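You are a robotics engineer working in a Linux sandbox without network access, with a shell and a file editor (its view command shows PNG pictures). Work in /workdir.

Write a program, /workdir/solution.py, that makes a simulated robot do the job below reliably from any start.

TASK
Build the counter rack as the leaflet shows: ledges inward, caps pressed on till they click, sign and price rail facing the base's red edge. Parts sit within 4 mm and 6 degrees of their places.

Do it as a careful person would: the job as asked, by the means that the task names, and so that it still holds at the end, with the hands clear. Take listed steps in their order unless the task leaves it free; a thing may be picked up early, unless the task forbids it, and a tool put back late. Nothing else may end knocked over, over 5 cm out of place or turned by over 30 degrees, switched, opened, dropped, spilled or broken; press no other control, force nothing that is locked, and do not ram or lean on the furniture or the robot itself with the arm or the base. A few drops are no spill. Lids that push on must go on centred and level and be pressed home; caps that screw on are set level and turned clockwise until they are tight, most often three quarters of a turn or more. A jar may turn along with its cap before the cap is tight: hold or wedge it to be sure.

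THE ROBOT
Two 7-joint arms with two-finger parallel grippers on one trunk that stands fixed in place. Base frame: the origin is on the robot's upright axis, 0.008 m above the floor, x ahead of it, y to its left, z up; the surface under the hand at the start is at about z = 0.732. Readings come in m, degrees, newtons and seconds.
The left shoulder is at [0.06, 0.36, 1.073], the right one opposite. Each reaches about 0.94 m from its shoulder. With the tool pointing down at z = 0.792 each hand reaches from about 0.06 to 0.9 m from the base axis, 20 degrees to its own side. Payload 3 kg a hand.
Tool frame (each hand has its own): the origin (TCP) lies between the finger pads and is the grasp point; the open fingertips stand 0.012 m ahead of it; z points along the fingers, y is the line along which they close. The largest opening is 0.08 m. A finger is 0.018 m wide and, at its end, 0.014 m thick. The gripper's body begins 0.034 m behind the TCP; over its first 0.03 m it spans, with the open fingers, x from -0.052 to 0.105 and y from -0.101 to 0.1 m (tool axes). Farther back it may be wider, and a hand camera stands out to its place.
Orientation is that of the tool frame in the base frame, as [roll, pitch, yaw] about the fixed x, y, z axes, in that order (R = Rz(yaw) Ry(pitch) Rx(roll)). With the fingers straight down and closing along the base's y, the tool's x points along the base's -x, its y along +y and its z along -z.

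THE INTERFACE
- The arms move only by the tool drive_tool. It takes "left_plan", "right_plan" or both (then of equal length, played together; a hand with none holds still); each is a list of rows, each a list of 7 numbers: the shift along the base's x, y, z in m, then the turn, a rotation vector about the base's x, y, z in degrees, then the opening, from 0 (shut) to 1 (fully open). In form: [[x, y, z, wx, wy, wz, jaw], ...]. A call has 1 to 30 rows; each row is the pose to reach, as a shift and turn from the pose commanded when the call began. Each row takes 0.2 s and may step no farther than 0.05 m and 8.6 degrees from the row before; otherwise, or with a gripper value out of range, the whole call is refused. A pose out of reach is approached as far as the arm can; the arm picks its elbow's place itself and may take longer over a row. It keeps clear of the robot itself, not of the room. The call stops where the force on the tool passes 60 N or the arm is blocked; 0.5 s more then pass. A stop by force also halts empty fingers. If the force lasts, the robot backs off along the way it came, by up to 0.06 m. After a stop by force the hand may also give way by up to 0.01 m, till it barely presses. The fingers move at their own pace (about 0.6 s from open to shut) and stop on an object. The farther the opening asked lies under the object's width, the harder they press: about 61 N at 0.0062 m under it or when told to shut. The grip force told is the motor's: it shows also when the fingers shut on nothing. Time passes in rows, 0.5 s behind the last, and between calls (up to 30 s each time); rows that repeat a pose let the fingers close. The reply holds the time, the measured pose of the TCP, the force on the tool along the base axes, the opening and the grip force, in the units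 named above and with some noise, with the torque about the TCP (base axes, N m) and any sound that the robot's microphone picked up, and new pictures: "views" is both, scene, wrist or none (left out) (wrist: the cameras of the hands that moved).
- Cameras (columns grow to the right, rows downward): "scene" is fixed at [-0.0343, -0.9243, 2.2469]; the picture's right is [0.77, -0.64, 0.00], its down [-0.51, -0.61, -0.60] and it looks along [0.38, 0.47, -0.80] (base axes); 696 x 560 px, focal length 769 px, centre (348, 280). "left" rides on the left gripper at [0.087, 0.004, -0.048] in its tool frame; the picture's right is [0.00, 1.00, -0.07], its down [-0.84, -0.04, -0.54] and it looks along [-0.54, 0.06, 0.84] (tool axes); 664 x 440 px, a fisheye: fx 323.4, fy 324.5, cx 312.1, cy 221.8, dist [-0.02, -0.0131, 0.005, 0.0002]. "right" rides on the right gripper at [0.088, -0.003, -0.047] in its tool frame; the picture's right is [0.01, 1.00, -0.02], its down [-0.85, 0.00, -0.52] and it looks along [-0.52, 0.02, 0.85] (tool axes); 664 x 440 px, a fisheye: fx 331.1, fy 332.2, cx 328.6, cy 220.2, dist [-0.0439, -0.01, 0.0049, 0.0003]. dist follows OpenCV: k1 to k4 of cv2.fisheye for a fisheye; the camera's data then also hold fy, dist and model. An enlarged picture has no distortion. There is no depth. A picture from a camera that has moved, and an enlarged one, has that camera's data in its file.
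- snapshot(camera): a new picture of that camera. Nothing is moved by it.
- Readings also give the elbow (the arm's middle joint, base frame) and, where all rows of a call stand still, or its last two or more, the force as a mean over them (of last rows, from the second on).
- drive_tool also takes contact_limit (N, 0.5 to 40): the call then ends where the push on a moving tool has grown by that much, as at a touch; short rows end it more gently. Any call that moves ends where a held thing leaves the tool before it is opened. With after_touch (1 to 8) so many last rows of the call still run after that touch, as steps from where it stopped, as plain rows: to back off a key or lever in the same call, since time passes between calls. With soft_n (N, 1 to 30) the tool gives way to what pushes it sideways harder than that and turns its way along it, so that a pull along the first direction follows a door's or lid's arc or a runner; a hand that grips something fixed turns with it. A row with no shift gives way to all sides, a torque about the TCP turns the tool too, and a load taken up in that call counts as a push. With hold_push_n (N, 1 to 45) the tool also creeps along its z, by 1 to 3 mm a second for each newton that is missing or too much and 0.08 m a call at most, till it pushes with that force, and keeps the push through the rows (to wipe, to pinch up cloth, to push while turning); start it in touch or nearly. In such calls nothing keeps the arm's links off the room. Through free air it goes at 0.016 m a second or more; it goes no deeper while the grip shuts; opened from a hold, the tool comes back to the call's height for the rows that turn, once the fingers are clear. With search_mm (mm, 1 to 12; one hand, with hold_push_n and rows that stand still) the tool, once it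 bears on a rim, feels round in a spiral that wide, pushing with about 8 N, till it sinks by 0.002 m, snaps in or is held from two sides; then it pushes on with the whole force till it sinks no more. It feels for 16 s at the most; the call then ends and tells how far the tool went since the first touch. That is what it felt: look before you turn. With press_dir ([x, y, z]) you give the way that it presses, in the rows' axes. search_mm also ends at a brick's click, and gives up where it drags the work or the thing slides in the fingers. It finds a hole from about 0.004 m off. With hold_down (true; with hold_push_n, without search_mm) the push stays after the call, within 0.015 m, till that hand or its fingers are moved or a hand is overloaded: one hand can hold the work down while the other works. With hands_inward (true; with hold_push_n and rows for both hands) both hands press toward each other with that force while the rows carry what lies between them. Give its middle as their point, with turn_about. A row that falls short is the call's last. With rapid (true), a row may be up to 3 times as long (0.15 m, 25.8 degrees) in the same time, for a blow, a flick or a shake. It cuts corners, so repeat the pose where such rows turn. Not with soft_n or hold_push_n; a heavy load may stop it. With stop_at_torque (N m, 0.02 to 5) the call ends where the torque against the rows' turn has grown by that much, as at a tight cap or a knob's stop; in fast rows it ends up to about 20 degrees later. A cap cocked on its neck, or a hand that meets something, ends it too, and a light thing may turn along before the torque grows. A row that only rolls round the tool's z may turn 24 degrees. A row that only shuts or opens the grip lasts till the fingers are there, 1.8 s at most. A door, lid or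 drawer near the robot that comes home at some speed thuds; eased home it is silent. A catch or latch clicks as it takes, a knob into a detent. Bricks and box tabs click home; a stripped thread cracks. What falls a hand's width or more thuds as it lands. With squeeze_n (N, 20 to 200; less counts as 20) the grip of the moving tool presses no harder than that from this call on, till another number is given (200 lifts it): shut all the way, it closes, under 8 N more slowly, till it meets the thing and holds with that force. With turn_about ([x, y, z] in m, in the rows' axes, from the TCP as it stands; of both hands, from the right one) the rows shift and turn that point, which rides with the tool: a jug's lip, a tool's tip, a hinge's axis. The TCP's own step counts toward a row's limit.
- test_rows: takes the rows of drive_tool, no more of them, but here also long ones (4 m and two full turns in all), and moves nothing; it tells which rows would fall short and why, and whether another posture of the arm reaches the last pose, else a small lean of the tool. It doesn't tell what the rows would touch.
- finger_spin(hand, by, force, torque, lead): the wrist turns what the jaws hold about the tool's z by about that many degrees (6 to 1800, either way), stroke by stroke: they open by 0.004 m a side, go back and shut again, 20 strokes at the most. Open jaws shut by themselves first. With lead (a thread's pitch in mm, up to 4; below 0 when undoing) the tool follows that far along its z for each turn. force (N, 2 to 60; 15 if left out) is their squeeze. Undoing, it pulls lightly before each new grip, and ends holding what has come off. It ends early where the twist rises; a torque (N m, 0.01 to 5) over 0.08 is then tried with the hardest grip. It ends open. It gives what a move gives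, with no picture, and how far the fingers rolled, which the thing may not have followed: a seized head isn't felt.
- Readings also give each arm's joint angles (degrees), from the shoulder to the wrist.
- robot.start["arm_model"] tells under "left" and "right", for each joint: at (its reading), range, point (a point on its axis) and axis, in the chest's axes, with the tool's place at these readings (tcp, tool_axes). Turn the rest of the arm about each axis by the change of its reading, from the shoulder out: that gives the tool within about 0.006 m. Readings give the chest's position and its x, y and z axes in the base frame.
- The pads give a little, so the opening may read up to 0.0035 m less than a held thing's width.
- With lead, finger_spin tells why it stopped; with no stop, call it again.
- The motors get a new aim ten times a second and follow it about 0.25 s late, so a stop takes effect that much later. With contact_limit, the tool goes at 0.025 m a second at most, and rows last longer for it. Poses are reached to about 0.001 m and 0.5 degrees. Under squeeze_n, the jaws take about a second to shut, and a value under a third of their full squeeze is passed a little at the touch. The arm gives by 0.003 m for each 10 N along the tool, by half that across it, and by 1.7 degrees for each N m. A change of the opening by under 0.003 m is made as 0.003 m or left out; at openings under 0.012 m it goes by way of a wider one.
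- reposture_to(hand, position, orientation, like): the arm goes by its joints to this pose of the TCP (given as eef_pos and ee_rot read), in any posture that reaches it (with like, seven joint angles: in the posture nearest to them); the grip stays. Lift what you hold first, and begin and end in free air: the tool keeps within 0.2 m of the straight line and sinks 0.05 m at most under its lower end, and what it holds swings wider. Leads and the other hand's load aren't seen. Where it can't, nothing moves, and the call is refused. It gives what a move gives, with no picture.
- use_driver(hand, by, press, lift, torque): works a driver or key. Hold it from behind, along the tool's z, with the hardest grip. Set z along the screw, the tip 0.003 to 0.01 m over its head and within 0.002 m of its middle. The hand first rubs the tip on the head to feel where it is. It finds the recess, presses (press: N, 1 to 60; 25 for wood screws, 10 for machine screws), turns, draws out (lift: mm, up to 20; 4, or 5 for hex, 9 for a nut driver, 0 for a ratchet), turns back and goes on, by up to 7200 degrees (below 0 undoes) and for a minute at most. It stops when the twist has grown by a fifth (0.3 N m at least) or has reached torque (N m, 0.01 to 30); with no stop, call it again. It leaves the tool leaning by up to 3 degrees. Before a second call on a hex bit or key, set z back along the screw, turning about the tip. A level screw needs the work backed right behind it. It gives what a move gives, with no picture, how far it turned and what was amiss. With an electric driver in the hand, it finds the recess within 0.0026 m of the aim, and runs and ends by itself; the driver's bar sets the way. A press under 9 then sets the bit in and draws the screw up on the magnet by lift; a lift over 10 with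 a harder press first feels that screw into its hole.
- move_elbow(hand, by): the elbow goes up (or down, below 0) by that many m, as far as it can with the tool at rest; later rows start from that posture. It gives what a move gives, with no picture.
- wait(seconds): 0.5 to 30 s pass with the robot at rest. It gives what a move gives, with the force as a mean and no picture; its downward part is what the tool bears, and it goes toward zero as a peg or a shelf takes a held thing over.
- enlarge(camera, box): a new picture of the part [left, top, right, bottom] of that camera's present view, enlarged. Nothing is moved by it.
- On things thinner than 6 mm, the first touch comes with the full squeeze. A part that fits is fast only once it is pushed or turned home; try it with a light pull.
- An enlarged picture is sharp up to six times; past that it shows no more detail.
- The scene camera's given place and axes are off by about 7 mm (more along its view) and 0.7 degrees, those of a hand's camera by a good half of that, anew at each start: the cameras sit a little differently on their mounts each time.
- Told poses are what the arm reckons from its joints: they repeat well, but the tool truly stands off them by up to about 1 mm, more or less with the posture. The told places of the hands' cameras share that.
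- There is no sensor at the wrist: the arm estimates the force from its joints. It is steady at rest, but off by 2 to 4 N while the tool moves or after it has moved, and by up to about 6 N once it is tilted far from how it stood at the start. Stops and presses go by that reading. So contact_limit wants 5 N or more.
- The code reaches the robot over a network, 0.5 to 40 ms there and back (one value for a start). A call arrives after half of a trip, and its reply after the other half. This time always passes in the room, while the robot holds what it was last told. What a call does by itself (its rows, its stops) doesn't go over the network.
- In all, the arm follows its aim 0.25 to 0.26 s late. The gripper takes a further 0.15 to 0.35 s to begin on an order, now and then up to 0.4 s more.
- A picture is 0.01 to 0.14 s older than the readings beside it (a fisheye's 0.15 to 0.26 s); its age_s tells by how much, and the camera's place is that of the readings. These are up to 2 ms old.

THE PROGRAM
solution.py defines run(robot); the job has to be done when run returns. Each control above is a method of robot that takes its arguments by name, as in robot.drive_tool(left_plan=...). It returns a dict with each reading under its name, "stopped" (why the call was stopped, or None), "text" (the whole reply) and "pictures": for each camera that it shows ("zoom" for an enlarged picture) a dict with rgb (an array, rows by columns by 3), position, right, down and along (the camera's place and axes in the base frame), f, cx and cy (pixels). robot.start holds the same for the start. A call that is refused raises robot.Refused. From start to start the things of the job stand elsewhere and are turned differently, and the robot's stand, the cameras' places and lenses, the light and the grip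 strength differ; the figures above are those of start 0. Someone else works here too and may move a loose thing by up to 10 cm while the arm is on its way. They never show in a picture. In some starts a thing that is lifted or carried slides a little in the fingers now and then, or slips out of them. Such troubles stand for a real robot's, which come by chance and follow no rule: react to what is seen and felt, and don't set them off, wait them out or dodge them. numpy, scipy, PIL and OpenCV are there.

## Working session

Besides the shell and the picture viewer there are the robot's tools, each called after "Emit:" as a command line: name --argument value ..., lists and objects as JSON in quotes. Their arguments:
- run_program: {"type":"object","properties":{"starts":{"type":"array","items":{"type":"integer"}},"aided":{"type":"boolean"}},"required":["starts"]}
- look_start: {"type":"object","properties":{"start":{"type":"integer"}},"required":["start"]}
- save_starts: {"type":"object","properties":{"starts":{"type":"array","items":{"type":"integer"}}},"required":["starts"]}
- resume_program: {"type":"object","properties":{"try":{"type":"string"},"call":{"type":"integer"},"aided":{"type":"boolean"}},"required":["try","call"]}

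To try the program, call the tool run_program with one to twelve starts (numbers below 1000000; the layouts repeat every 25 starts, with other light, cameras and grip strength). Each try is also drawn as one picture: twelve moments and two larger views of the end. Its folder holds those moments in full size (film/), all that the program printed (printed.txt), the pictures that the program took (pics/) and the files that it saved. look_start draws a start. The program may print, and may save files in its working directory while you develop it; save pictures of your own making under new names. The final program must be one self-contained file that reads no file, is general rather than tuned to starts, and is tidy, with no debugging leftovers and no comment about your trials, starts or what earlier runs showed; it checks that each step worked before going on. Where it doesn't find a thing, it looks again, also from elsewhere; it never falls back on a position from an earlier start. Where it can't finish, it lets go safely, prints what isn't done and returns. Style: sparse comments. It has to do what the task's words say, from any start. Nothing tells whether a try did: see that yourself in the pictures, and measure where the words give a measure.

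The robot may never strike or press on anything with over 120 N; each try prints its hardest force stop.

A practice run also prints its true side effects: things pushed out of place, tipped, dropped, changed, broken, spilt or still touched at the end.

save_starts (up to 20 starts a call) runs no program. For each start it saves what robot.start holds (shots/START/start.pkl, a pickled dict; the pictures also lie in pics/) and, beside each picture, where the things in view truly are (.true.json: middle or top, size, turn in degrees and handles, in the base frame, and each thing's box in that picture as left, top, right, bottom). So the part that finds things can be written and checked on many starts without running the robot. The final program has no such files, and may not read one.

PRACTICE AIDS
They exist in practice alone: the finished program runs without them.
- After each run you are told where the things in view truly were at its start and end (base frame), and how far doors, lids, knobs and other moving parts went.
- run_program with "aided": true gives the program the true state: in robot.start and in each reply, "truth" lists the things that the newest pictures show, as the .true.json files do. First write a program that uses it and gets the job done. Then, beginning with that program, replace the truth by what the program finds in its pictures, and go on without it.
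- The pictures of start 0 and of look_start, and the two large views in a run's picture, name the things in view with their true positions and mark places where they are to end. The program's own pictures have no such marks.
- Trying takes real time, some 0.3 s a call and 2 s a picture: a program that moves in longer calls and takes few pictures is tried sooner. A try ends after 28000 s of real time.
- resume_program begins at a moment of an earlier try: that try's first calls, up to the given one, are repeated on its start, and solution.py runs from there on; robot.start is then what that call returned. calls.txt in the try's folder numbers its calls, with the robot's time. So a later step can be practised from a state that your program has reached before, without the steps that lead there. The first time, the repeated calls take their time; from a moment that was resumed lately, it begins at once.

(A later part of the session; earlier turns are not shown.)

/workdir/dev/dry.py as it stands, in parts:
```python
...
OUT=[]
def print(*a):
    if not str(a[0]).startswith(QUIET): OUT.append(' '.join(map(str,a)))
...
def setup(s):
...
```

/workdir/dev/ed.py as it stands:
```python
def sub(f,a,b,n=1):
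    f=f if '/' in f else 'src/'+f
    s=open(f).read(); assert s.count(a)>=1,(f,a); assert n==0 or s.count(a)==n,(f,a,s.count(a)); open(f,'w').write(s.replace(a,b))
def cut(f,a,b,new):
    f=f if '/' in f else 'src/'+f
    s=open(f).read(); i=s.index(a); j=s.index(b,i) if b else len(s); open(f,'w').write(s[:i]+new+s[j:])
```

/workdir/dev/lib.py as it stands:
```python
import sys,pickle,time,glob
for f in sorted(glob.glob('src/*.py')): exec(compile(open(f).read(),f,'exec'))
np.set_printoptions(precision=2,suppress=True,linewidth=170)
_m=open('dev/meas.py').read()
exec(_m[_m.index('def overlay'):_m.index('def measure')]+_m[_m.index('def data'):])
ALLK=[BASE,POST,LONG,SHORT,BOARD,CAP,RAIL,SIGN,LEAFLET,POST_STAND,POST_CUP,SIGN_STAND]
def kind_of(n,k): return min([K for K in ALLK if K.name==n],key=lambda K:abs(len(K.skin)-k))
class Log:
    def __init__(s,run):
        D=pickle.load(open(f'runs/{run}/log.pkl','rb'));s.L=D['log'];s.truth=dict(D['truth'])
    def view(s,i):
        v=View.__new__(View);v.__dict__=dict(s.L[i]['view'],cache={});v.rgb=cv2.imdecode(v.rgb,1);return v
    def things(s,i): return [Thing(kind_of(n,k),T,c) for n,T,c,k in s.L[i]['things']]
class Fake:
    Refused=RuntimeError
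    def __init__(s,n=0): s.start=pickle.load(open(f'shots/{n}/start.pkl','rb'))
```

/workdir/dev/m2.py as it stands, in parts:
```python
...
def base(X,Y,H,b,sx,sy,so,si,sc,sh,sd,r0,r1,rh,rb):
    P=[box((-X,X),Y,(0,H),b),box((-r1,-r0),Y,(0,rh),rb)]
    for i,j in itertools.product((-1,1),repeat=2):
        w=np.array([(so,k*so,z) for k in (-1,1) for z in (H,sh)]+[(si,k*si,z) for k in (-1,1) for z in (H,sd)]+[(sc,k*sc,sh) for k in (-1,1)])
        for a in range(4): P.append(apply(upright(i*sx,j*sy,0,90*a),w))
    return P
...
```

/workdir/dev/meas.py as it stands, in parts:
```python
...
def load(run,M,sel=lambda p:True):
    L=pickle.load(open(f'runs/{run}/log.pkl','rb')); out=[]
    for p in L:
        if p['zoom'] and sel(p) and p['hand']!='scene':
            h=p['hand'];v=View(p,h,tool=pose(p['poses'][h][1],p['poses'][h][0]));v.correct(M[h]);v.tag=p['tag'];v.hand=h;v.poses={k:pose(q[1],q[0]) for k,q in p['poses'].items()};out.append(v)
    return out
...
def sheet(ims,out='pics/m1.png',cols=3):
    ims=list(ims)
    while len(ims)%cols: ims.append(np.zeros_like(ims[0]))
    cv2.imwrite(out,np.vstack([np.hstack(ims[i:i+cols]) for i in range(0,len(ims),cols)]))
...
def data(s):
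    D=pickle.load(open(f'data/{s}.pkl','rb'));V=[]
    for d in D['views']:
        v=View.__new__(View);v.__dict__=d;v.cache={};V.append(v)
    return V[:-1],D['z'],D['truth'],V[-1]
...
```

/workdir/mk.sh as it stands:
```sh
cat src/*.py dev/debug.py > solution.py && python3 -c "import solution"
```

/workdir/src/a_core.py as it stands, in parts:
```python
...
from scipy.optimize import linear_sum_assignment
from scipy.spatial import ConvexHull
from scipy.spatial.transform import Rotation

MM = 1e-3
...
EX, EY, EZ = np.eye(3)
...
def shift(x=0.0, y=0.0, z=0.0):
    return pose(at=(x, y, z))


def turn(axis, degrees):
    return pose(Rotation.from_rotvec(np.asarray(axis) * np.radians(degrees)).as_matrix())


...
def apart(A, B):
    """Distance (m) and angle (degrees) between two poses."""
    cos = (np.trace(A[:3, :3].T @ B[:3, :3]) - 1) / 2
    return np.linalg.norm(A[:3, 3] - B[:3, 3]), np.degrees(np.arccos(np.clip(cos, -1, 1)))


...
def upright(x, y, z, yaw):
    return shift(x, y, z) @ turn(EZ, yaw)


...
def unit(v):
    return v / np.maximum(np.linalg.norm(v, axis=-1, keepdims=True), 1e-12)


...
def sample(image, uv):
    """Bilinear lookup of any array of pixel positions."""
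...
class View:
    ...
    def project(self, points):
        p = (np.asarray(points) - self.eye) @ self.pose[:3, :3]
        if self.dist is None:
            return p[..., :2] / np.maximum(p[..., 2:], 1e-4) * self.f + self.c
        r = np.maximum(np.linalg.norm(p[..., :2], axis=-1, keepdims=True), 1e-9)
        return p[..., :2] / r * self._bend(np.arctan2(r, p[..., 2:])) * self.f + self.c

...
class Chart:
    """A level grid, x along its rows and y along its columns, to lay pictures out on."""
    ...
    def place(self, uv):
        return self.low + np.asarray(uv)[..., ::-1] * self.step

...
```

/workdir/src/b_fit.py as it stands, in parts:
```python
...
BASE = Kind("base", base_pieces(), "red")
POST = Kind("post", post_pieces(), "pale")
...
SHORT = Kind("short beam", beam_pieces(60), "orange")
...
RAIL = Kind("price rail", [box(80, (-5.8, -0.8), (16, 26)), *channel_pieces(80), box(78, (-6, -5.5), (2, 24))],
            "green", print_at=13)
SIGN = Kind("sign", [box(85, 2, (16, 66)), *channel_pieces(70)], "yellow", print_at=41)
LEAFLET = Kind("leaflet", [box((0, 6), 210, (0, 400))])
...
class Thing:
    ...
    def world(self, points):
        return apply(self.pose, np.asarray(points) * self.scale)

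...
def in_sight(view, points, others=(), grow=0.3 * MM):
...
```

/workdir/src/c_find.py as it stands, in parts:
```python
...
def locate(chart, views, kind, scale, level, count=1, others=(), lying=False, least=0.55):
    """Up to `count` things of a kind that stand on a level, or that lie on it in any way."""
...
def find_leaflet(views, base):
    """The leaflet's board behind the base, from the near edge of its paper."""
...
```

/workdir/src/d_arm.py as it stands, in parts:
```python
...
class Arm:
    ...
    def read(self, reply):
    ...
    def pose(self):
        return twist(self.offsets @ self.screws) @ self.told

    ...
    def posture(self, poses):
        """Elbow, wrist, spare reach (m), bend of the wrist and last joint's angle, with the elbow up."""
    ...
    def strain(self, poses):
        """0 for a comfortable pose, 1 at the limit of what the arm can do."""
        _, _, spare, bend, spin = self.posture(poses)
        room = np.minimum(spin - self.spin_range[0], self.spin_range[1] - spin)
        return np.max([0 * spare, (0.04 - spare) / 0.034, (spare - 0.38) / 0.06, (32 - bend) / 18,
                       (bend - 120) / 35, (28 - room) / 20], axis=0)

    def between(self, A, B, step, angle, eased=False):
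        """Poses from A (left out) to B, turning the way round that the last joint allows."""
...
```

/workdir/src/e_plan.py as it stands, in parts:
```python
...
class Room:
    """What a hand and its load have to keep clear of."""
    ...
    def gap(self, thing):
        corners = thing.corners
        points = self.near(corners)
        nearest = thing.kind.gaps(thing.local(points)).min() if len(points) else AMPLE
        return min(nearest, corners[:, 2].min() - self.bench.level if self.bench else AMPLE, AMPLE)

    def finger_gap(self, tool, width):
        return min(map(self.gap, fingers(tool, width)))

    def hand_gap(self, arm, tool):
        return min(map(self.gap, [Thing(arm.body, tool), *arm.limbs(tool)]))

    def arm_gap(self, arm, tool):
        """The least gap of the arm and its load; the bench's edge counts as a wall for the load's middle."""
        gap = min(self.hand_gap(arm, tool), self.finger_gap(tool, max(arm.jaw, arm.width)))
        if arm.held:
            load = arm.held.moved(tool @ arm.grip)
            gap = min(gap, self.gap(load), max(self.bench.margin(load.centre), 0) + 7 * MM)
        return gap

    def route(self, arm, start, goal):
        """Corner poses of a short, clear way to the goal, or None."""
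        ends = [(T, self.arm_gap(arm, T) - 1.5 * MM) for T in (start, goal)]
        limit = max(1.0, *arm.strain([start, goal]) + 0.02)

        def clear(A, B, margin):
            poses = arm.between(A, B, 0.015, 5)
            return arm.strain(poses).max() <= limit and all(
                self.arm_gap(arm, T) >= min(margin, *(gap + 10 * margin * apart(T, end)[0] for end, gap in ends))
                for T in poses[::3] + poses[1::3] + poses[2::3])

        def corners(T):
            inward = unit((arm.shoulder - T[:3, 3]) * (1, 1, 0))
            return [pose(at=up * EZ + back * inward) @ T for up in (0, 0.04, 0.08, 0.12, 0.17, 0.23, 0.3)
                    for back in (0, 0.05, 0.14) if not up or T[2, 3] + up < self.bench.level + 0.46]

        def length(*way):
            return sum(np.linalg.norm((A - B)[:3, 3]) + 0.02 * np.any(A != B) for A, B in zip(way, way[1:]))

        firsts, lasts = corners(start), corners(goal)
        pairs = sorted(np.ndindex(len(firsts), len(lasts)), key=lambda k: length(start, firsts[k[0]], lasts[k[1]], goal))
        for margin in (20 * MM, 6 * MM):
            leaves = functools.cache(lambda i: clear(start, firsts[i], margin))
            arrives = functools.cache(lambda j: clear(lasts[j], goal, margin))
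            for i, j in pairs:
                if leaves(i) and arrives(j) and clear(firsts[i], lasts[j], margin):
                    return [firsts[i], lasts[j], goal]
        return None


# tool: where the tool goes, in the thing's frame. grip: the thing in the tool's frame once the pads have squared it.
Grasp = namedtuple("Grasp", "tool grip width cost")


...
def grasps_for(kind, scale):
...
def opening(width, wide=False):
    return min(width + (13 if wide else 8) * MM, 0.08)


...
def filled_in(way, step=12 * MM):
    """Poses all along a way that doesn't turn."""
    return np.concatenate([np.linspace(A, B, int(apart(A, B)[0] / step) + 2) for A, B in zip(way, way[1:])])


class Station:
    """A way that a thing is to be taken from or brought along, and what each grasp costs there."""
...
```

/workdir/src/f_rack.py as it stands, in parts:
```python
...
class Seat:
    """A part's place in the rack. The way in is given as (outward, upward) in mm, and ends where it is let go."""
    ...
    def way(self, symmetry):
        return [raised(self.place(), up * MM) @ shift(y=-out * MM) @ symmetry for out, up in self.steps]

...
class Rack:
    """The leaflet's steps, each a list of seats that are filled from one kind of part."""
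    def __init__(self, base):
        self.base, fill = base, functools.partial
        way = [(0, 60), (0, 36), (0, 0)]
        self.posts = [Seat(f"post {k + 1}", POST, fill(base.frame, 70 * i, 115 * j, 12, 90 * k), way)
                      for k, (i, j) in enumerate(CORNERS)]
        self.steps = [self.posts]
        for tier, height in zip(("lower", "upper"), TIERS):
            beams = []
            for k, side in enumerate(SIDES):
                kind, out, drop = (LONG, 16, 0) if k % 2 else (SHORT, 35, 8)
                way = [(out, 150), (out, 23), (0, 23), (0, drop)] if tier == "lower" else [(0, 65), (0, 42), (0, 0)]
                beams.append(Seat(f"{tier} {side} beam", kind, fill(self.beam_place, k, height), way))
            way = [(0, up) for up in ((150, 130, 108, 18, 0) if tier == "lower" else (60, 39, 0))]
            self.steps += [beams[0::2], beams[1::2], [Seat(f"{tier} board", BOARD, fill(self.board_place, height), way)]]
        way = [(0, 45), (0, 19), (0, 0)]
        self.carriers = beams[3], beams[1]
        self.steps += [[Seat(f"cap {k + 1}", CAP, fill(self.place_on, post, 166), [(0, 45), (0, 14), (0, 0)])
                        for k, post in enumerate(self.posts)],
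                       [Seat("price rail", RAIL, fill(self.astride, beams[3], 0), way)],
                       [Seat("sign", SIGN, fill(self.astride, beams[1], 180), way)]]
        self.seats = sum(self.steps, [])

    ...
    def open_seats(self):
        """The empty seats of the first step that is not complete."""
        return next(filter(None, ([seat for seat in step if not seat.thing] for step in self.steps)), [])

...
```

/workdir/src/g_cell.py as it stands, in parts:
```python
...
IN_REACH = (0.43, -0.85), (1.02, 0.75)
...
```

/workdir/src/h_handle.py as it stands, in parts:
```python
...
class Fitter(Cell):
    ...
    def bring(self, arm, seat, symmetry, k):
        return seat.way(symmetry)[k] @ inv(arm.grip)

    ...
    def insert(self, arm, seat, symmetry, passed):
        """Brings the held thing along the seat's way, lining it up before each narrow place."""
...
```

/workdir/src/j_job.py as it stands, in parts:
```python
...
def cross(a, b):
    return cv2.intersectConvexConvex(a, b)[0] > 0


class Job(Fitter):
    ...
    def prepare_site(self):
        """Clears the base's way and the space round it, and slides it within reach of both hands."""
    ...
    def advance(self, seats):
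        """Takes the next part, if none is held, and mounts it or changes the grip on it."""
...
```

View /workdir/pics/m1.png

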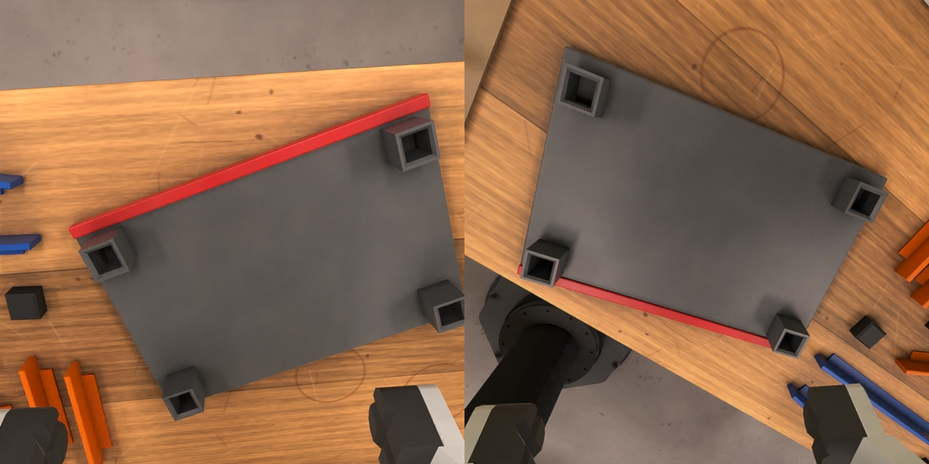

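```bash
cd /workdir && python3 - <<'E'
import cv2,numpy as np,glob
fs=sorted(glob.glob('runs/002_start1/pics/*zoom.png'))[:12]
ims=[cv2.resize(cv2.imread(f),(220,220)) for f in fs]
cv2.imwrite('pics/m1.png',np.vstack([np.hstack(ims[i:i+6]) for i in range(0,12,6)]))
E
```

```text
(no output)
```

View /workdir/pics/m1.png

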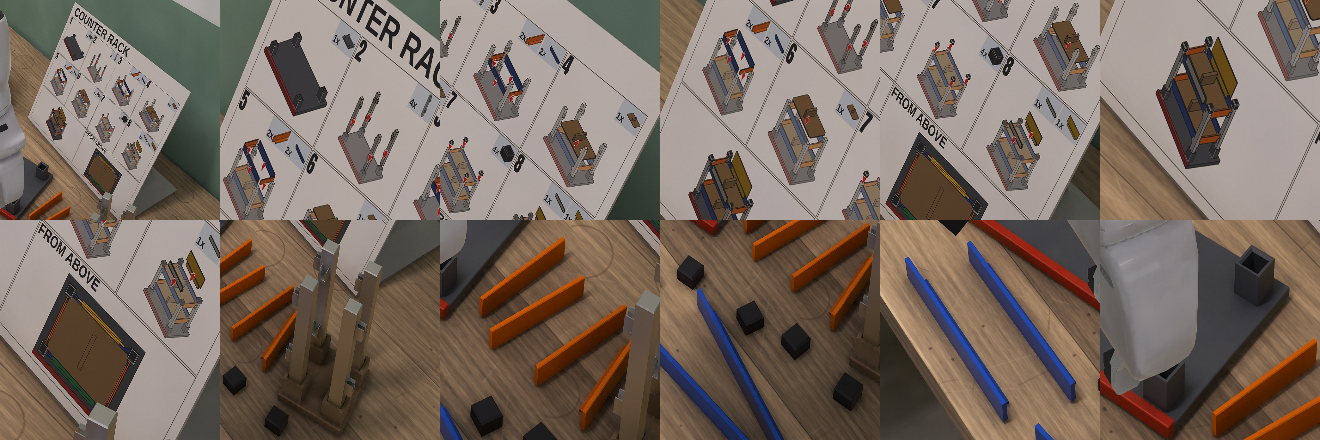

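```bash
cd /workdir && export OMP_NUM_THREADS=1; python3 - <<'E'
exec(open('dev/ed.py').read())
sub('f_rack.py',"""                       [Seat("price rail", RAIL, fill(self.astride, beams[3], 0), way)],
                       [Seat("sign", SIGN, fill(self.astride, beams[1], 180), way)]]""","""                       [Seat("sign", SIGN, fill(self.astride, beams[1], 180), way)],
                       [Seat("price rail", RAIL, fill(self.astride, beams[3], 0), way)]]""")
E
cat > dev/t.py <<'E'
exec(open('dev/dry.py').read())
import builtins;P=builtins.print
ims=[]
for s in STARTS:
    j=setup(s);L=[t for t in j.stock if t.kind is LEAFLET][0];V,_,_,_=data(s)
    yy,zz=np.meshgrid(np.linspace(210,-210,440),np.linspace(230,0,240));pts=L.world(np.dstack([0*yy,yy,zz])*MM)
    v=max(V,key=lambda v:in_sight(v,pts[::10,::10].reshape(-1,3)).mean()*abs(unit(v.eye-L.centre)@L.pose[:3,0])**.3)
    ims.append(sample(v.rgb,v.project(pts))[...,::-1])
sheet(ims)
E
python3 dev/t.py; V=1 SITE=1 python3 dev/dry.py 11; V=1 python3 dev/dry.py 4 | tail; python3 -c "
import cv2,numpy as np
cv2.imwrite('pics/m2.png',np.vstack([cv2.imread('pics/dry%d.png'%s) for s in (4,11,10)]))"
```

```text
==
11
cpu 1 moves 0
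aside
[]
TROUBLE the base can't be brought within reach
post 1 right [ 0.83 -0.33] [  0.     0.   168.83] [ 0.  0. -1.]
   costs [[0.2, 1.1, 0.2], [0.8, 99.0, 0.8], [0.8, 99.0, 0.8]]
post 3 right [ 0.83 -0.39] [  1.81  -0.   171.63] [-0.26  0.   -0.97]
   costs [[0.8, 0.8], [0.8, 0.8]]
post 4 right [ 0.9  -0.33] [ -2.39   0.   171.44] [ 0.34 -0.   -0.94]
   costs [[0.8]]
post 2 right [ 0.9  -0.39] [ -2.39   0.   171.44] [ 0.34  0.   -0.94]
   costs [[7.0, 99.0], [7.0, 99.0], [7.0, 7.0], [7.2, 99.0]]
lower left beam right [ 0.79 -0.14] [-41.1    0.    30.85] [-0.34  0.   -0.94]
TROUBLE the right arm has no clear wayTraceback (most recent call last):
  File "/workdir/dev/t.py", line 7, in <module>
    v=max(V,key=lambda v:in_sight(v,pts[::10,::10].reshape(-1,3)).mean()*abs(unit(v.eye-L.centre)@L.pose[:3,0])**.3)
  File "/workdir/dev/t.py", line 7, in <lambda>
    v=max(V,key=lambda v:in_sight(v,pts[::10,::10].reshape(-1,3)).mean()*abs(unit(v.eye-L.centre)@L.pose[:3,0])**.3)
                         ~~~~~~~~^^^^^^^^^^^^^^^^^^^^^^^^^^^^^^^^
  File "src/b_fit.py", line 213, in in_sight
    for other in [*others, *view.blockers]:
                            ^^^^^^^^^^^^^
AttributeError: 'View' object has no attribute 'blockers'
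```

View /workdir/pics/m1.png

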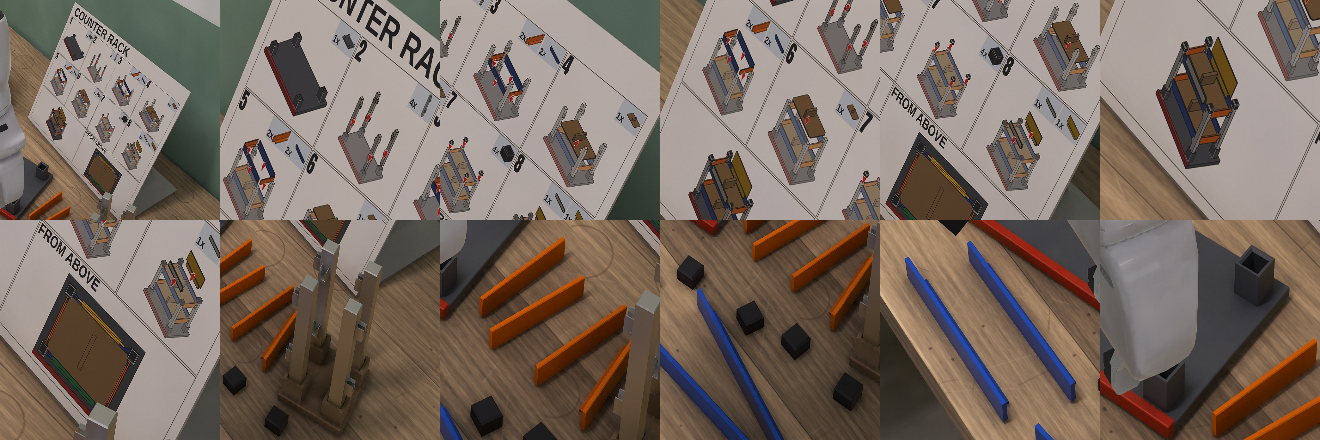

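View /workdir/pics/m2.png

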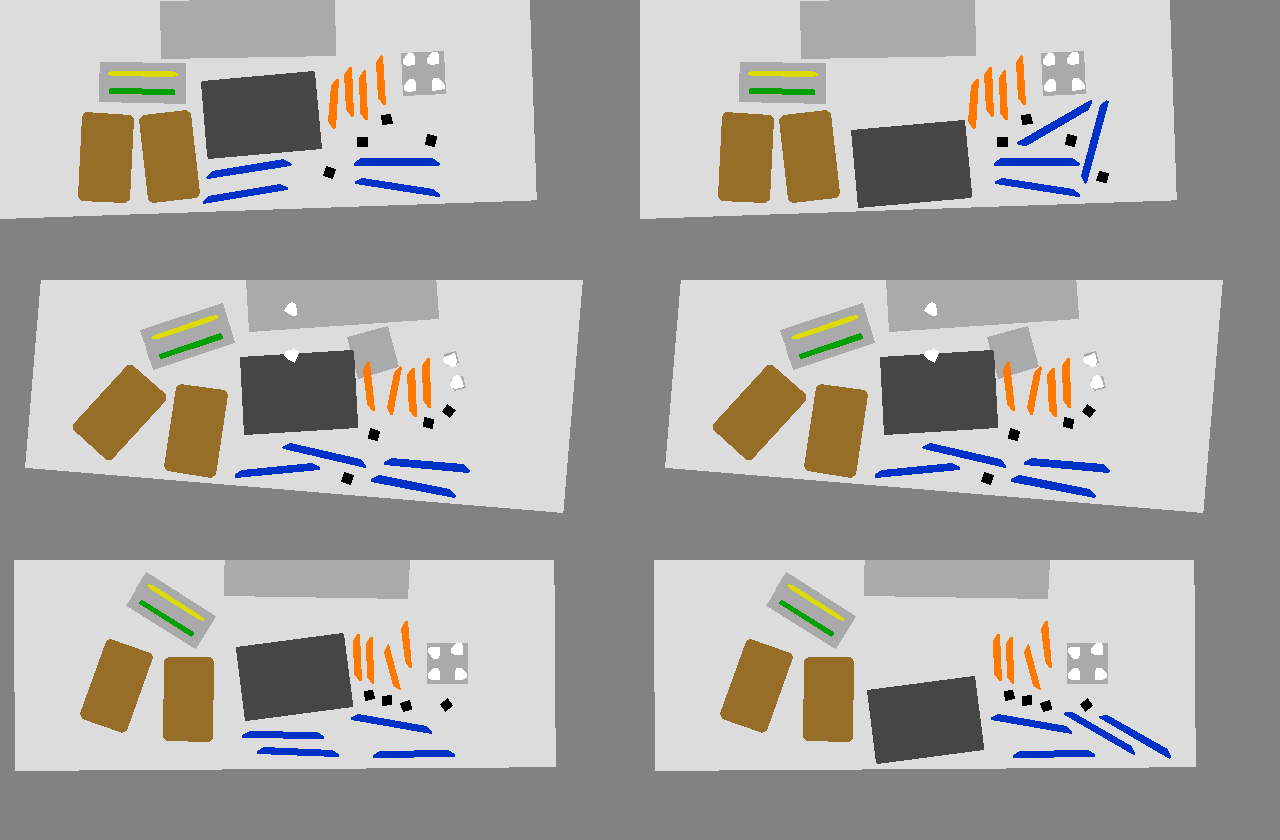

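```bash
cd /workdir && export OMP_NUM_THREADS=1; sed -i 's/v.__dict__=d;v.cache={};V.append(v)/v.__dict__=d;v.cache={};v.blockers=[];V.append(v)/' dev/meas.py; python3 dev/t.py; cat > dev/t2.py <<'E'
exec(open('dev/dry.py').read())
import builtins,traceback;P=builtins.print
V,z,_,_=data(11);j=setup(11);base=j.rack.base
others=[base,*find_leaflet(V,base)]
f=locate(Chart(*IN_REACH,2*MM),V,POST,base.scale,z+12*MM*base.scale,4,others)
P([(t.pose[:2,3],round(t.score,2)) for t in f],OUT)
j=setup(4);P(j.scale)
try:
    j.prepare_site()
    while seats:=j.rack.open_seats(): j.advance(seats)
except Trouble: P(traceback.format_exc()[-900:])
a=j.arms[1];P(a.aim[:3,3],a.held, j.arms[0].aim[:3,3])
room=j.room(parts=j.arms[0].parts);seat=j.rack.open_seats()[1]
g=j.bring(a,seat,np.eye(4),0)
for T in (a.aim,g): P(T[:3,3],room.arm_gap(a,T),room.hand_gap(a,T),j.room().arm_gap(a,T),a.strain(T),a.posture(T)[2:])
E
python3 dev/t2.py
```

```text
[(array([ 0.85, -0.43]), np.float64(0.6)), (array([ 0.79, -0.45]), np.float64(0.77)), (array([ 0.81, -0.51]), np.float64(0.72)), (array([ 0.87, -0.49]), np.float64(0.76))] ['rejected post 0.34 [0.9  0.02]', 'rejected post 0.5 [ 0.97 -0.02]']
1.0114360769497228
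Traceback (most recent call last):
  File "/workdir/dev/t2.py", line 10, in <module>
    while seats:=j.rack.open_seats(): j.advance(seats)
                                      ~~~~~~~~~^^^^^^^
  File "src/j_job.py", line 160, in advance
    self.mount(arm, seat, symmetry)
    ~~~~~~~~~~^^^^^^^^^^^^^^^^^^^^^
  File "src/h_handle.py", line 120, in mount
    self.travel(arm, self.bring(arm, seat, symmetry, 0))
    ~~~~~~~~~~~^^^^^^^^^^^^^^^^^^^^^^^^^^^^^^^^^^^^^^^^^
  File "src/g_cell.py", line 60, in travel
    self.follow(arm, goal)
    ~~~~~~~~~~~^^^^^^^^^^^
  File "src/g_cell.py", line 53, in follow
    raise Trouble(f"the {arm.hand} arm has no clear way")
Trouble: the right arm has no clear way

[ 0.75 -0.14  0.8 ] <__main__.Thing object at 0x7f76e7c08600> [0.38 0.24 1.17]
[ 0.75 -0.14  0.8 ] 0.011540402 0.011540402 0.011540402 [0.83] (array([0.01]), array([83.53]), array([18.23]))
[0.67 0.17 0.98] 0.022503985 0.025 0.022503985 [0.] (array([0.05]), array([51.06]), array([-133.29]))
```

View /workdir/pics/m1.png

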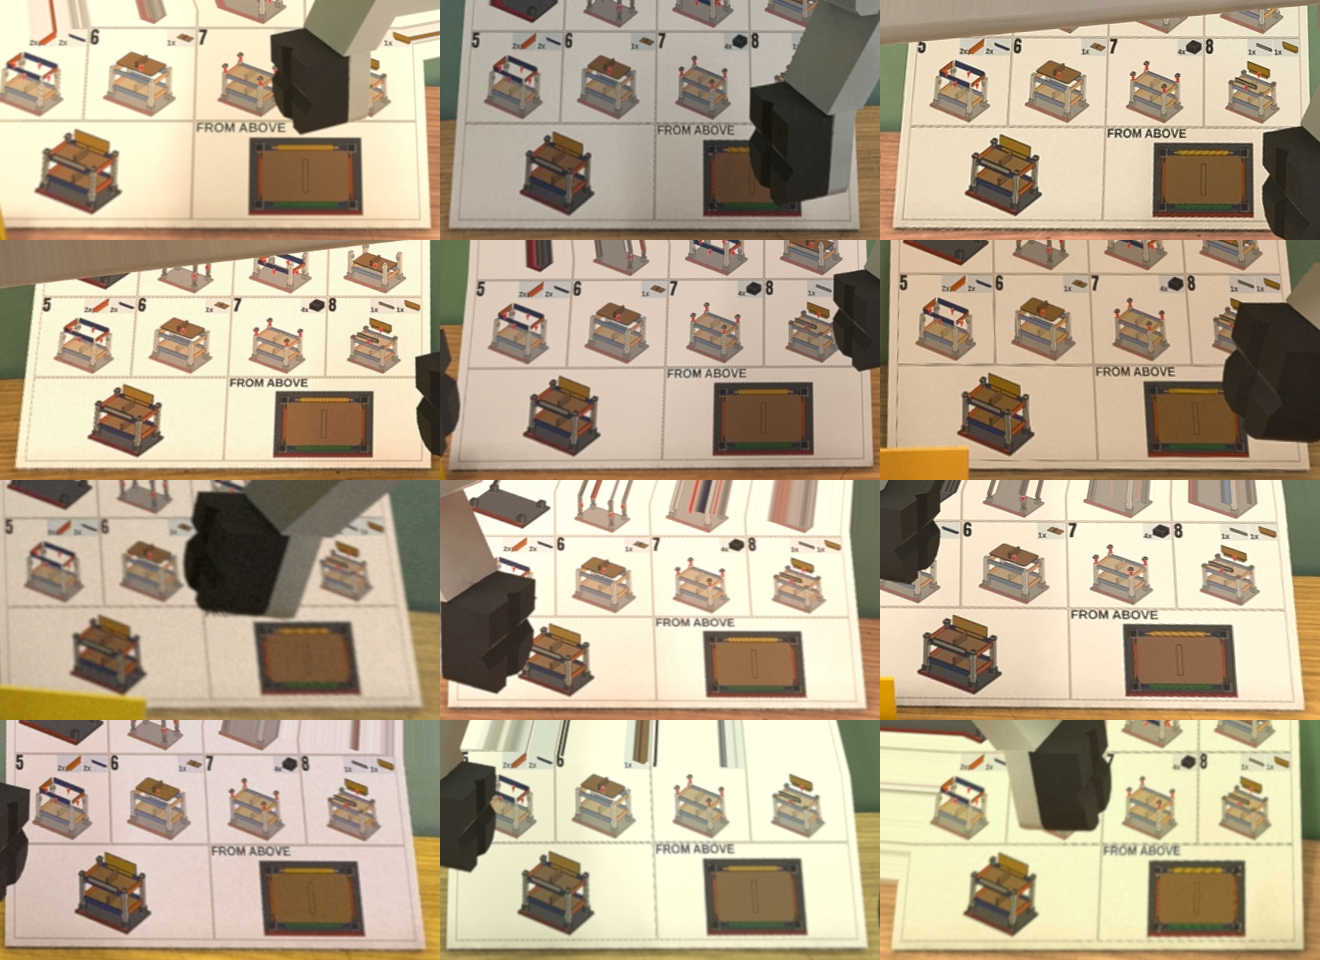

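```bash
cd /workdir && export OMP_NUM_THREADS=1; python3 - <<'E'
exec(open('dev/ed.py').read())
cut('e_plan.py',"    def route(self, arm, start, goal):","\n\n# tool: where the tool goes",'''    def route(self, arm, start, goal):
        """Corner poses of a short, clear way to the goal, or None."""
        ends = [(T, self.arm_gap(arm, T) - 1.5 * MM) for T in (start, goal)]
        limit = max(1.0, *arm.strain([start, goal]) + 0.02)
        nodes = [start, goal]
        for T, up in itertools.product((start, goal), (0, 0.04, 0.08, 0.12, 0.17, 0.23, 0.3)):
            inward = unit((arm.shoulder - T[:3, 3]) * (1, 1, 0))
            if not up or T[2, 3] + up < self.bench.level + 0.46:
                nodes += [pose(turn(np.cross(EZ, inward), lean)[:3, :3] @ T[:3, :3], T[:3, 3] + up * EZ + back * inward)
                          for back, lean in ((0, 0), (0.05, 0), (0.14, 0), (0, 25))[not up:]]
        nodes = np.array(nodes)
        marks = np.hstack([nodes[:, :3, 3], 0.2 * nodes[:, :3, 2]])

        @functools.cache
        def clear(i, j, margin):
            poses = arm.between(nodes[i], nodes[j], 0.015, 5)
            return arm.strain(poses).max() <= limit and all(
                self.arm_gap(arm, T) >= min(margin, *(gap + 10 * margin * apart(T, end)[0] for end, gap in ends))
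                for T in poses[::3] + poses[1::3] + poses[2::3])

        for margin in (20 * MM, 6 * MM):
            free = [k < 2 or clear(k, k, margin) for k in range(len(nodes))]
            lengths = np.where(np.outer(free, free), np.linalg.norm(marks[:, None] - marks, axis=2) + 0.02, 0)
            while (before := dijkstra(lengths, indices=0, return_predecessors=True)[1])[1] >= 0:
                legs = [(before[1], 1)]
                while legs[0][0]:
                    legs.insert(0, (before[legs[0][0]], legs[0][0]))
                blocked = next((leg for leg in legs if not clear(*leg, margin)), None)
                if not blocked:
                    return [nodes[j] for _, j in legs]
                lengths[blocked] = 0
        return None
''')
sub('a_core.py',"from scipy.spatial import ConvexHull\n","from scipy.sparse.csgraph import dijkstra\nfrom scipy.spatial import ConvexHull\n")
E
ls shots; python3 - <<'E'
import json,glob
for d in sorted(glob.glob('shots/*'),key=lambda d:int(d.split('/')[1])):
    for f in glob.glob(d+'/pics/*scene.true.json')+glob.glob(d+'/*scene.true.json'):
        t=json.load(open(f));t=t if isinstance(t,list) else t.get('things',t)
        print(d,[x['size'] for x in t if 'long' in x['name']][:1],end='; ')
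E
cat > dev/t2.py <<'E'
exec(open('dev/dry.py').read())
import builtins,traceback;P=builtins.print
V,z,_,_=data(11);j=setup(11);base=j.rack.base
others=[base,*find_leaflet(V,base)]
f=locate(Chart(*IN_REACH,2*MM),V,POST,base.scale,z+12*MM*base.scale,4,others)
D=pickle.load(open('data/11.pkl','rb'));D['things']=[t for t in D['things'] if t[0]!='post']+[('post',t.pose,t.scale) for t in f];pickle.dump(D,open('data/11.pkl','wb'));os.remove('data/11_lay.pkl')
a=j.arms[1]
for sc in (.94,.98,1.02,1.04,1.06):
    base=Thing(BASE,upright(.62,-.05,z,0),sc);r=Rack(base)
    for s in r.posts: s.thing=Thing(POST,s.place(),sc)
    room=Room(r.things,j.bench);seat=r.steps[1][0]
    for drop in (8,11):
        seat.steps[-1]=(0,drop);G=grasps_for(SHORT,sc);st=Station(room,a,G,seat.way(np.eye(4)));res={}
        for k,g in enumerate(G):
            if room.gap(Thing(a.body,st.tools[k,-1]))>0:
                W=filled_in(st.tools[k]);gap=min(room.gap(Thing(a.body,T)) for T in W);tips=min(room.finger_gap(T,opening(g.width)) for T in W)
                pad=(g.tool@shift(z=7*MM))[:3,3]/MM/sc;key=round(pad[2])
                if tips>1.5*MM and gap>res.get(key,[0])[0]: res[key]=gap,round(pad[0]),round(np.degrees(np.arcsin(g.tool[0,2])))
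        P(sc,drop,{k:(round(float(v[0])*1e3,1),*v[1:]) for k,v in sorted(res.items())})
E
python3 dev/t2.py
```

```text
0
1
10
11
2
3
4
5
6
7
8
9
shots/0 [[0.211, 0.016, 0.024]]; shots/1 [[0.206, 0.016, 0.024]]; shots/2 [[0.202, 0.015, 0.023]]; shots/3 [[0.207, 0.016, 0.024]]; shots/4 [[0.213, 0.016, 0.024]]; shots/5 [[0.214, 0.016, 0.024]]; shots/6 [[0.207, 0.016, 0.024]]; shots/7 [[0.203, 0.015, 0.023]]; shots/8 [[0.198, 0.015, 0.023]]; shots/9 [[0.214, 0.016, 0.025]]; shots/10 [[0.203, 0.015, 0.023]]; shots/11 [[0.213, 0.016, 0.024]]; 0.94 8 {14: (2.5, -46, -25), 19: (4.6, -40, -20), 22: (4.7, -34, -15), 24: (6.5, -34, -15)}
0.94 11 {14: (3.7, -46, -25), 19: (4.8, -34, -15), 22: (6.7, -34, -15), 24: (6.7, -34, -15)}
0.98 8 {19: (2.9, -46, -25), 22: (4.7, 43, 25), 24: (5.1, -40, -20)}
0.98 11 {14: (1.0, -46, -25), 19: (4.6, -43, -25), 22: (5.4, -40, -20), 24: (5.8, -37, -20)}
1.02 8 {19: (0.6, -49, -30), 22: (1.7, -46, -25), 24: (4.3, -49, -30)}
1.02 11 {19: (3.5, -49, -30), 22: (4.6, -43, -25), 24: (6.4, -43, -25)}
1.04 8 {22: (1.6, -49, -30), 24: (3.6, -49, -30)}
1.04 11 {19: (1.4, -49, -30), 22: (4.4, -49, -30), 24: (4.5, -43, -25)}
1.06 8 {24: (1.6, -49, -30)}
1.06 11 {22: (2.5, -49, -30), 24: (3.9, -49, -30)}
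```

```bash
cd /workdir && export OMP_NUM_THREADS=1; python3 - <<'E'
exec(open('dev/ed.py').read())
sub('f_rack.py',"""        self.steps = [self.posts]
""","""        self.steps = [self.posts]
        # Between the short sides' posts the hand gets only just deep enough to start a beam in its pockets.
        shy = np.interp(base.scale, (0.97, 1.02), (8, 11))
""")
sub('f_rack.py',"(SHORT, 35, 8)","(SHORT, 35, shy)")
E
(python3 dev/dry.py 26 4 10 > /tmp/a.txt 2>&1 &  python3 dev/dry.py 11 9 5 > /tmp/b.txt 2>&1; wait); cat /tmp/a.txt /tmp/b.txt; sh mk.sh
```

```text
== 26 cpu 36 moves 679 aside ['long', 'long', 'short', 'cap'] base [0.76 0.09] [array([0.66, 0.02]), array([0.66, 0.02])] 1.6 sign left [0.94 0.37] [-70.8    1.93  67.97] [ 0.33 -0.28 -0.9 ]
== 4 cpu 21 moves 671 aside ['long', 'long', 'cap'] base [0.76 0.05] [array([0.64, 0.02]), array([0.64, 0.02])] 0.2 sign left [0.86 0.34] [-10.11  -0.97  70.65] [ 0.    0.14 -0.99]
== 10 cpu 24 moves 628 aside ['long', 'long'] base [ 0.76 -0.04] [array([ 0.65, -0.01]), array([ 0.65, -0.01])] 0.0 sign left [0.94 0.26] [-69.9    1.93  67.16] [ 0.33 -0.28 -0.9 ] TROUBLE no hand can take a price rail
== 11 cpu 21 moves 646 aside ['long', 'long', 'cap'] base [ 0.77 -0.05] [array([ 0.67, -0.03]), array([ 0.67, -0.03])] 0.0 sign left [0.93 0.24] [-73.13  -1.46  70.15] [ 0.33  0.21 -0.92]
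== 9 cpu 21 moves 660 aside ['long', 'long', 'long'] base [ 0.75 -0.01] [array([ 0.65, -0.01]), array([ 0.65, -0.01])] 0.0 sign left [0.91 0.33] [-10.2    2.39  70.82] [ 0.   -0.34 -0.94]
== 5 cpu 24 moves 688 aside ['long', 'long', 'short', 'cap'] base [0.81 0.09] [array([0.64, 0.05]), array([0.64, 0.05])] 1.2 sign left [0.85 0.4 ] [-10.17  -0.49  71.05] [ 0.    0.07 -1.  ]
```

Emit:
run_program --starts '[0,26,4,9]' --aided true

```text
start 0: the program ran to its end; ended at 447 s after 290 calls; force stops 0; side effects: none; picture: runs/014_start0/film.png
truly, at the start (base frame, m): shelf board middle [0.717, 0.346, 0.75], turned -7.0 degrees; yellow header sign middle [0.902, 0.23, 0.784], turned -94.0 degrees; green price rail middle [0.852, 0.233, 0.764], turned -94.0 degrees; shelf board middle [0.695, 0.176, 0.75], turned -7.0 degrees; counter rack base middle [0.756, -0.057, 0.753], turned -96.0 degrees; long beam middle [0.618, -0.079, 0.744], turned -103.0 degrees; long beam middle [0.547, -0.064, 0.744], turned -100.0 degrees; short beam middle [0.756, -0.251, 0.744], turned -1.0 degrees; short beam middle [0.753, -0.306, 0.744], turned -9.0 degrees; short beam middle [0.741, -0.345, 0.744], turned -2.0 degrees; long beam middle [0.58, -0.376, 0.744], turned -114.0 degrees; long beam middle [0.532, -0.3, 0.744], turned -100.0 degrees; short beam middle [0.735, -0.407, 0.744], turned -35.0 degrees; rack post middle [0.755, -0.493, 0.831], turned 83.0 degrees; rack post middle [0.701, -0.486, 0.831], turned -7.0 degrees; rack post middle [0.757, -0.554, 0.831], turned -7.0 degrees
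truly, at the end (base frame, m): shelf board middle [0.717, 0.346, 0.75], turned -7.0 degrees; yellow header sign middle [0.902, 0.23, 0.784], turned -94.0 degrees; green price rail middle [0.852, 0.233, 0.764], turned -94.0 degrees; shelf board middle [0.695, 0.176, 0.75], turned -7.0 degrees; counter rack base middle [0.668, -0.041, 0.753], turned -96.0 degrees; long beam middle [0.555, -0.517, 0.744], turned -120.0 degrees; long beam middle [0.579, -0.557, 0.744], turned -121.0 degrees; short beam middle [0.756, -0.251, 0.744], turned -1.0 degrees; short beam middle [0.753, -0.306, 0.744], turned -9.0 degrees; short beam middle [0.741, -0.345, 0.744], turned -2.0 degrees; long beam middle [0.58, -0.376, 0.744], turned -114.0 degrees; long beam middle [0.532, -0.3, 0.744], turned -100.0 degrees; short beam middle [0.735, -0.407, 0.744], turned -35.0 degrees; rack post middle [0.744, 0.062, 0.831], turned 175.0 degrees; rack post middle [0.593, -0.145, 0.831], turned -6.0 degrees; rack post middle [0.757, -0.554, 0.831], turned -7.0 degrees




























































































































































































































































































































































































































































































































































































































































































































































































































































































































































































































































































































































































































































































































































































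













































































































































































































































































































































































































































































































































































































































































































































































































































































































































































































































































































































































 
real 418 cpu 62 mem 411

start 26: the program ran to its end; ended at 876 s after 593 calls; force stops 0; side effects: rack cap is still touched; picture: runs/014_start26/film.png
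truly, at the start (base frame, m): shelf board middle [0.671, 0.491, 0.763], turned 7.0 degrees; yellow header sign middle [0.936, 0.374, 0.796], turned 70.0 degrees; green price rail middle [0.89, 0.391, 0.777], turned 70.0 degrees; shelf board middle [0.641, 0.312, 0.763], turned 6.0 degrees; counter rack base middle [0.756, 0.088, 0.767], turned -68.0 degrees; long beam middle [0.624, 0.005, 0.758], turned -85.0 degrees; long beam middle [0.556, 0.02, 0.758], turned -85.0 degrees; short beam middle [0.815, -0.075, 0.758], turned 9.0 degrees; short beam middle [0.805, -0.118, 0.758], turned 2.0 degrees; short beam middle [0.823, -0.171, 0.758], turned 5.0 degrees; long beam middle [0.661, -0.244, 0.758], turned -93.0 degrees; long beam middle [0.606, -0.217, 0.758], turned -77.0 degrees; short beam middle [0.83, -0.216, 0.758], turned 23.0 degrees; rack post middle [0.846, -0.262, 0.843], turned 117.0 degrees; rack post middle [0.799, -0.286, 0.843], turned 27.0 degrees; rack post middle [0.881, -0.311, 0.843], turned 27.0 degrees
truly, at the end (base frame, m): shelf board middle [0.658, 0.017, 0.825], turned 112.0 degrees; yellow header sign middle [0.936, 0.374, 0.796], turned 70.0 degrees; green price rail middle [0.89, 0.391, 0.777], turned 70.0 degrees; shelf board middle [0.658, 0.017, 0.913], turned 112.0 degrees; counter rack base middle [0.658, 0.018, 0.767], turned -68.0 degrees; long beam middle [0.717, 0.041, 0.816], turned 112.0 degrees; long beam middle [0.6, -0.004, 0.905], turned -68.0 degrees; short beam middle [0.698, -0.082, 0.817], turned 22.0 degrees; short beam middle [0.62, 0.118, 0.905], turned -158.0 degrees; short beam middle [0.619, 0.117, 0.817], turned -158.0 degrees; long beam middle [0.6, -0.005, 0.816], turned -68.0 degrees; long beam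 middle [0.717, 0.042, 0.905], turned 112.0 degrees; short beam middle [0.699, -0.081, 0.905], turned 22.0 degrees; rack post middle [0.678, 0.142, 0.843], turned -158.0 degrees; rack post middle [0.56, 0.095, 0.843], turned -68.0 degrees; rack post middle [0.757, -0.059, 0.843], turned 112.0 degrees


















































































































































































































































































































































































































































































































































































































































































































































































































































































































































































































































































































































































































































































































































































































































































































































































































































































































































































































































































































































































































































































































































































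























































































































































































































































































































































































 
real 832 cpu 67 mem 433

start 4: the program ran to its end; ended at 832 s after 526 calls; force stops 0; side effects: rack long beam is still touched; picture: runs/014_start4/film.png
truly, at the start (base frame, m): shelf board middle [0.655, 0.434, 0.754], turned -3.0 degrees; yellow header sign middle [0.865, 0.342, 0.788], turned -91.0 degrees; green price rail middle [0.814, 0.343, 0.768], turned -91.0 degrees; shelf board middle [0.658, 0.274, 0.754], turned 6.0 degrees; counter rack base middle [0.761, 0.046, 0.757], turned -85.0 degrees; long beam middle [0.627, 0.077, 0.748], turned -81.0 degrees; long beam middle [0.565, 0.087, 0.748], turned -80.0 degrees; short beam middle [0.79, -0.135, 0.748], turned -4.0 degrees; short beam middle [0.819, -0.173, 0.748], turned 2.0 degrees; short beam middle [0.81, -0.21, 0.748], turned 2.0 degrees; long beam middle [0.644, -0.293, 0.748], turned -90.0 degrees; long beam middle [0.582, -0.295, 0.748], turned -99.0 degrees; short beam middle [0.848, -0.253, 0.748], turned 4.0 degrees; rack post middle [0.89, -0.324, 0.836], turned 92.0 degrees; rack post middle [0.835, -0.326, 0.836], turned 2.0 degrees; rack post middle [0.903, -0.384, 0.836], turned 2.0 degrees
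truly, at the end (base frame, m): shelf board middle [0.655, 0.434, 0.754], turned -3.0 degrees; yellow header sign middle [0.865, 0.342, 0.788], turned -91.0 degrees; green price rail middle [0.814, 0.343, 0.768], turned -91.0 degrees; shelf board middle [0.64, 0.02, 0.817], turned 95.0 degrees; counter rack base middle [0.638, 0.02, 0.757], turned -85.0 degrees; long beam middle [0.704, 0.025, 0.809], turned 95.0 degrees; long beam middle [0.587, 0.024, 1.021], turned 0.0 degrees; short beam middle [0.629, 0.13, 0.809], turned -175.0 degrees; short beam middle [0.629, 0.13, 0.9], turned -175.0 degrees; short beam middle [0.649, -0.09, 0.809], turned 5.0 degrees; long beam middle [0.574, 0.014, 0.9], turned -85.0 degrees; long beam middle [0.574, 0.014, 0.809], turned -85.0 degrees; short beam middle [0.648, -0.09, 0.9], turned 5.0 degrees; rack post middle [0.695, 0.137, 0.836], turned -175.0 degrees; rack post middle [0.583, -0.097, 0.836], turned 5.0 degrees; rack post middle [0.714, -0.085, 0.836], turned 95.0 degrees
















































































































































































































































































































































































































































































































































































































































































































































































































































































































































































































































































































































































































































































































































































































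

























































































































































































































































































































































































































































































































































































































































































































































































































































































































































































































































































































































 
real 751 cpu 62 mem 418

start 9: the program ran to its end; ended at 816 s after 546 calls; force stops 0; side effects: rack long beam is still touched; picture: runs/014_start9/film.png
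truly, at the start (base frame, m): shelf board middle [0.677, 0.39, 0.757], turned 4.0 degrees; yellow header sign middle [0.914, 0.327, 0.791], turned -89.0 degrees; green price rail middle [0.863, 0.326, 0.771], turned 91.0 degrees; shelf board middle [0.692, 0.226, 0.757], turned -3.0 degrees; counter rack base middle [0.753, -0.01, 0.761], turned -90.0 degrees; long beam middle [0.614, -0.017, 0.752], turned -99.0 degrees; long beam middle [0.571, -0.031, 0.752], turned -95.0 degrees; short beam middle [0.806, -0.182, 0.752], turned -4.0 degrees; short beam middle [0.799, -0.232, 0.752], turned -5.0 degrees; short beam middle [0.818, -0.283, 0.752], turned 0.0 degrees; long beam middle [0.658, -0.333, 0.752], turned -87.0 degrees; long beam middle [0.603, -0.248, 0.752], turned -107.0 degrees; short beam middle [0.824, -0.325, 0.752], turned -8.0 degrees; rack post middle [0.819, -0.386, 0.84], turned 127.0 degrees; rack post middle [0.775, -0.42, 0.84], turned 37.0 degrees; rack post middle [0.864, -0.429, 0.84], turned 37.0 degrees
truly, at the end (base frame, m): shelf board middle [0.677, 0.39, 0.757], turned 4.0 degrees; yellow header sign middle [0.914, 0.327, 0.791], turned -89.0 degrees; green price rail middle [0.863, 0.326, 0.771], turned 91.0 degrees; shelf board middle [0.657, 0.0, 0.821], turned -87.0 degrees; counter rack base middle [0.657, 0.001, 0.761], turned -87.0 degrees; long beam middle [0.564, -0.554, 0.752], turned -90.0 degrees; long beam middle [0.592, -0.001, 0.812], turned -87.0 degrees; short beam middle [0.662, -0.11, 0.905], turned 3.0 degrees; short beam middle [0.663, -0.11, 0.813], turned 3.0 degrees; short beam middle [0.652, 0.112, 0.813], turned -177.0 degrees; long beam middle [0.723, 0.004, 0.812], turned 93.0 degrees; long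 beam middle [0.612, 0.004, 1.033], turned 160.0 degrees; short beam middle [0.652, 0.112, 0.905], turned -178.0 degrees; rack post middle [0.596, -0.114, 0.84], turned 3.0 degrees; rack post middle [0.586, 0.11, 0.84], turned -87.0 degrees; rack post middle [0.718, 0.116, 0.84], turned -178.0 degrees

















































































































































































































































































































































































































































































































































































































































































































































































































































































































































































































































































































































































































































































































































































































































































































































































































































































































































































































































































































































































































































































































































































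
























































































































































































































































































































































































 
real 815 cpu 60 mem 423
```

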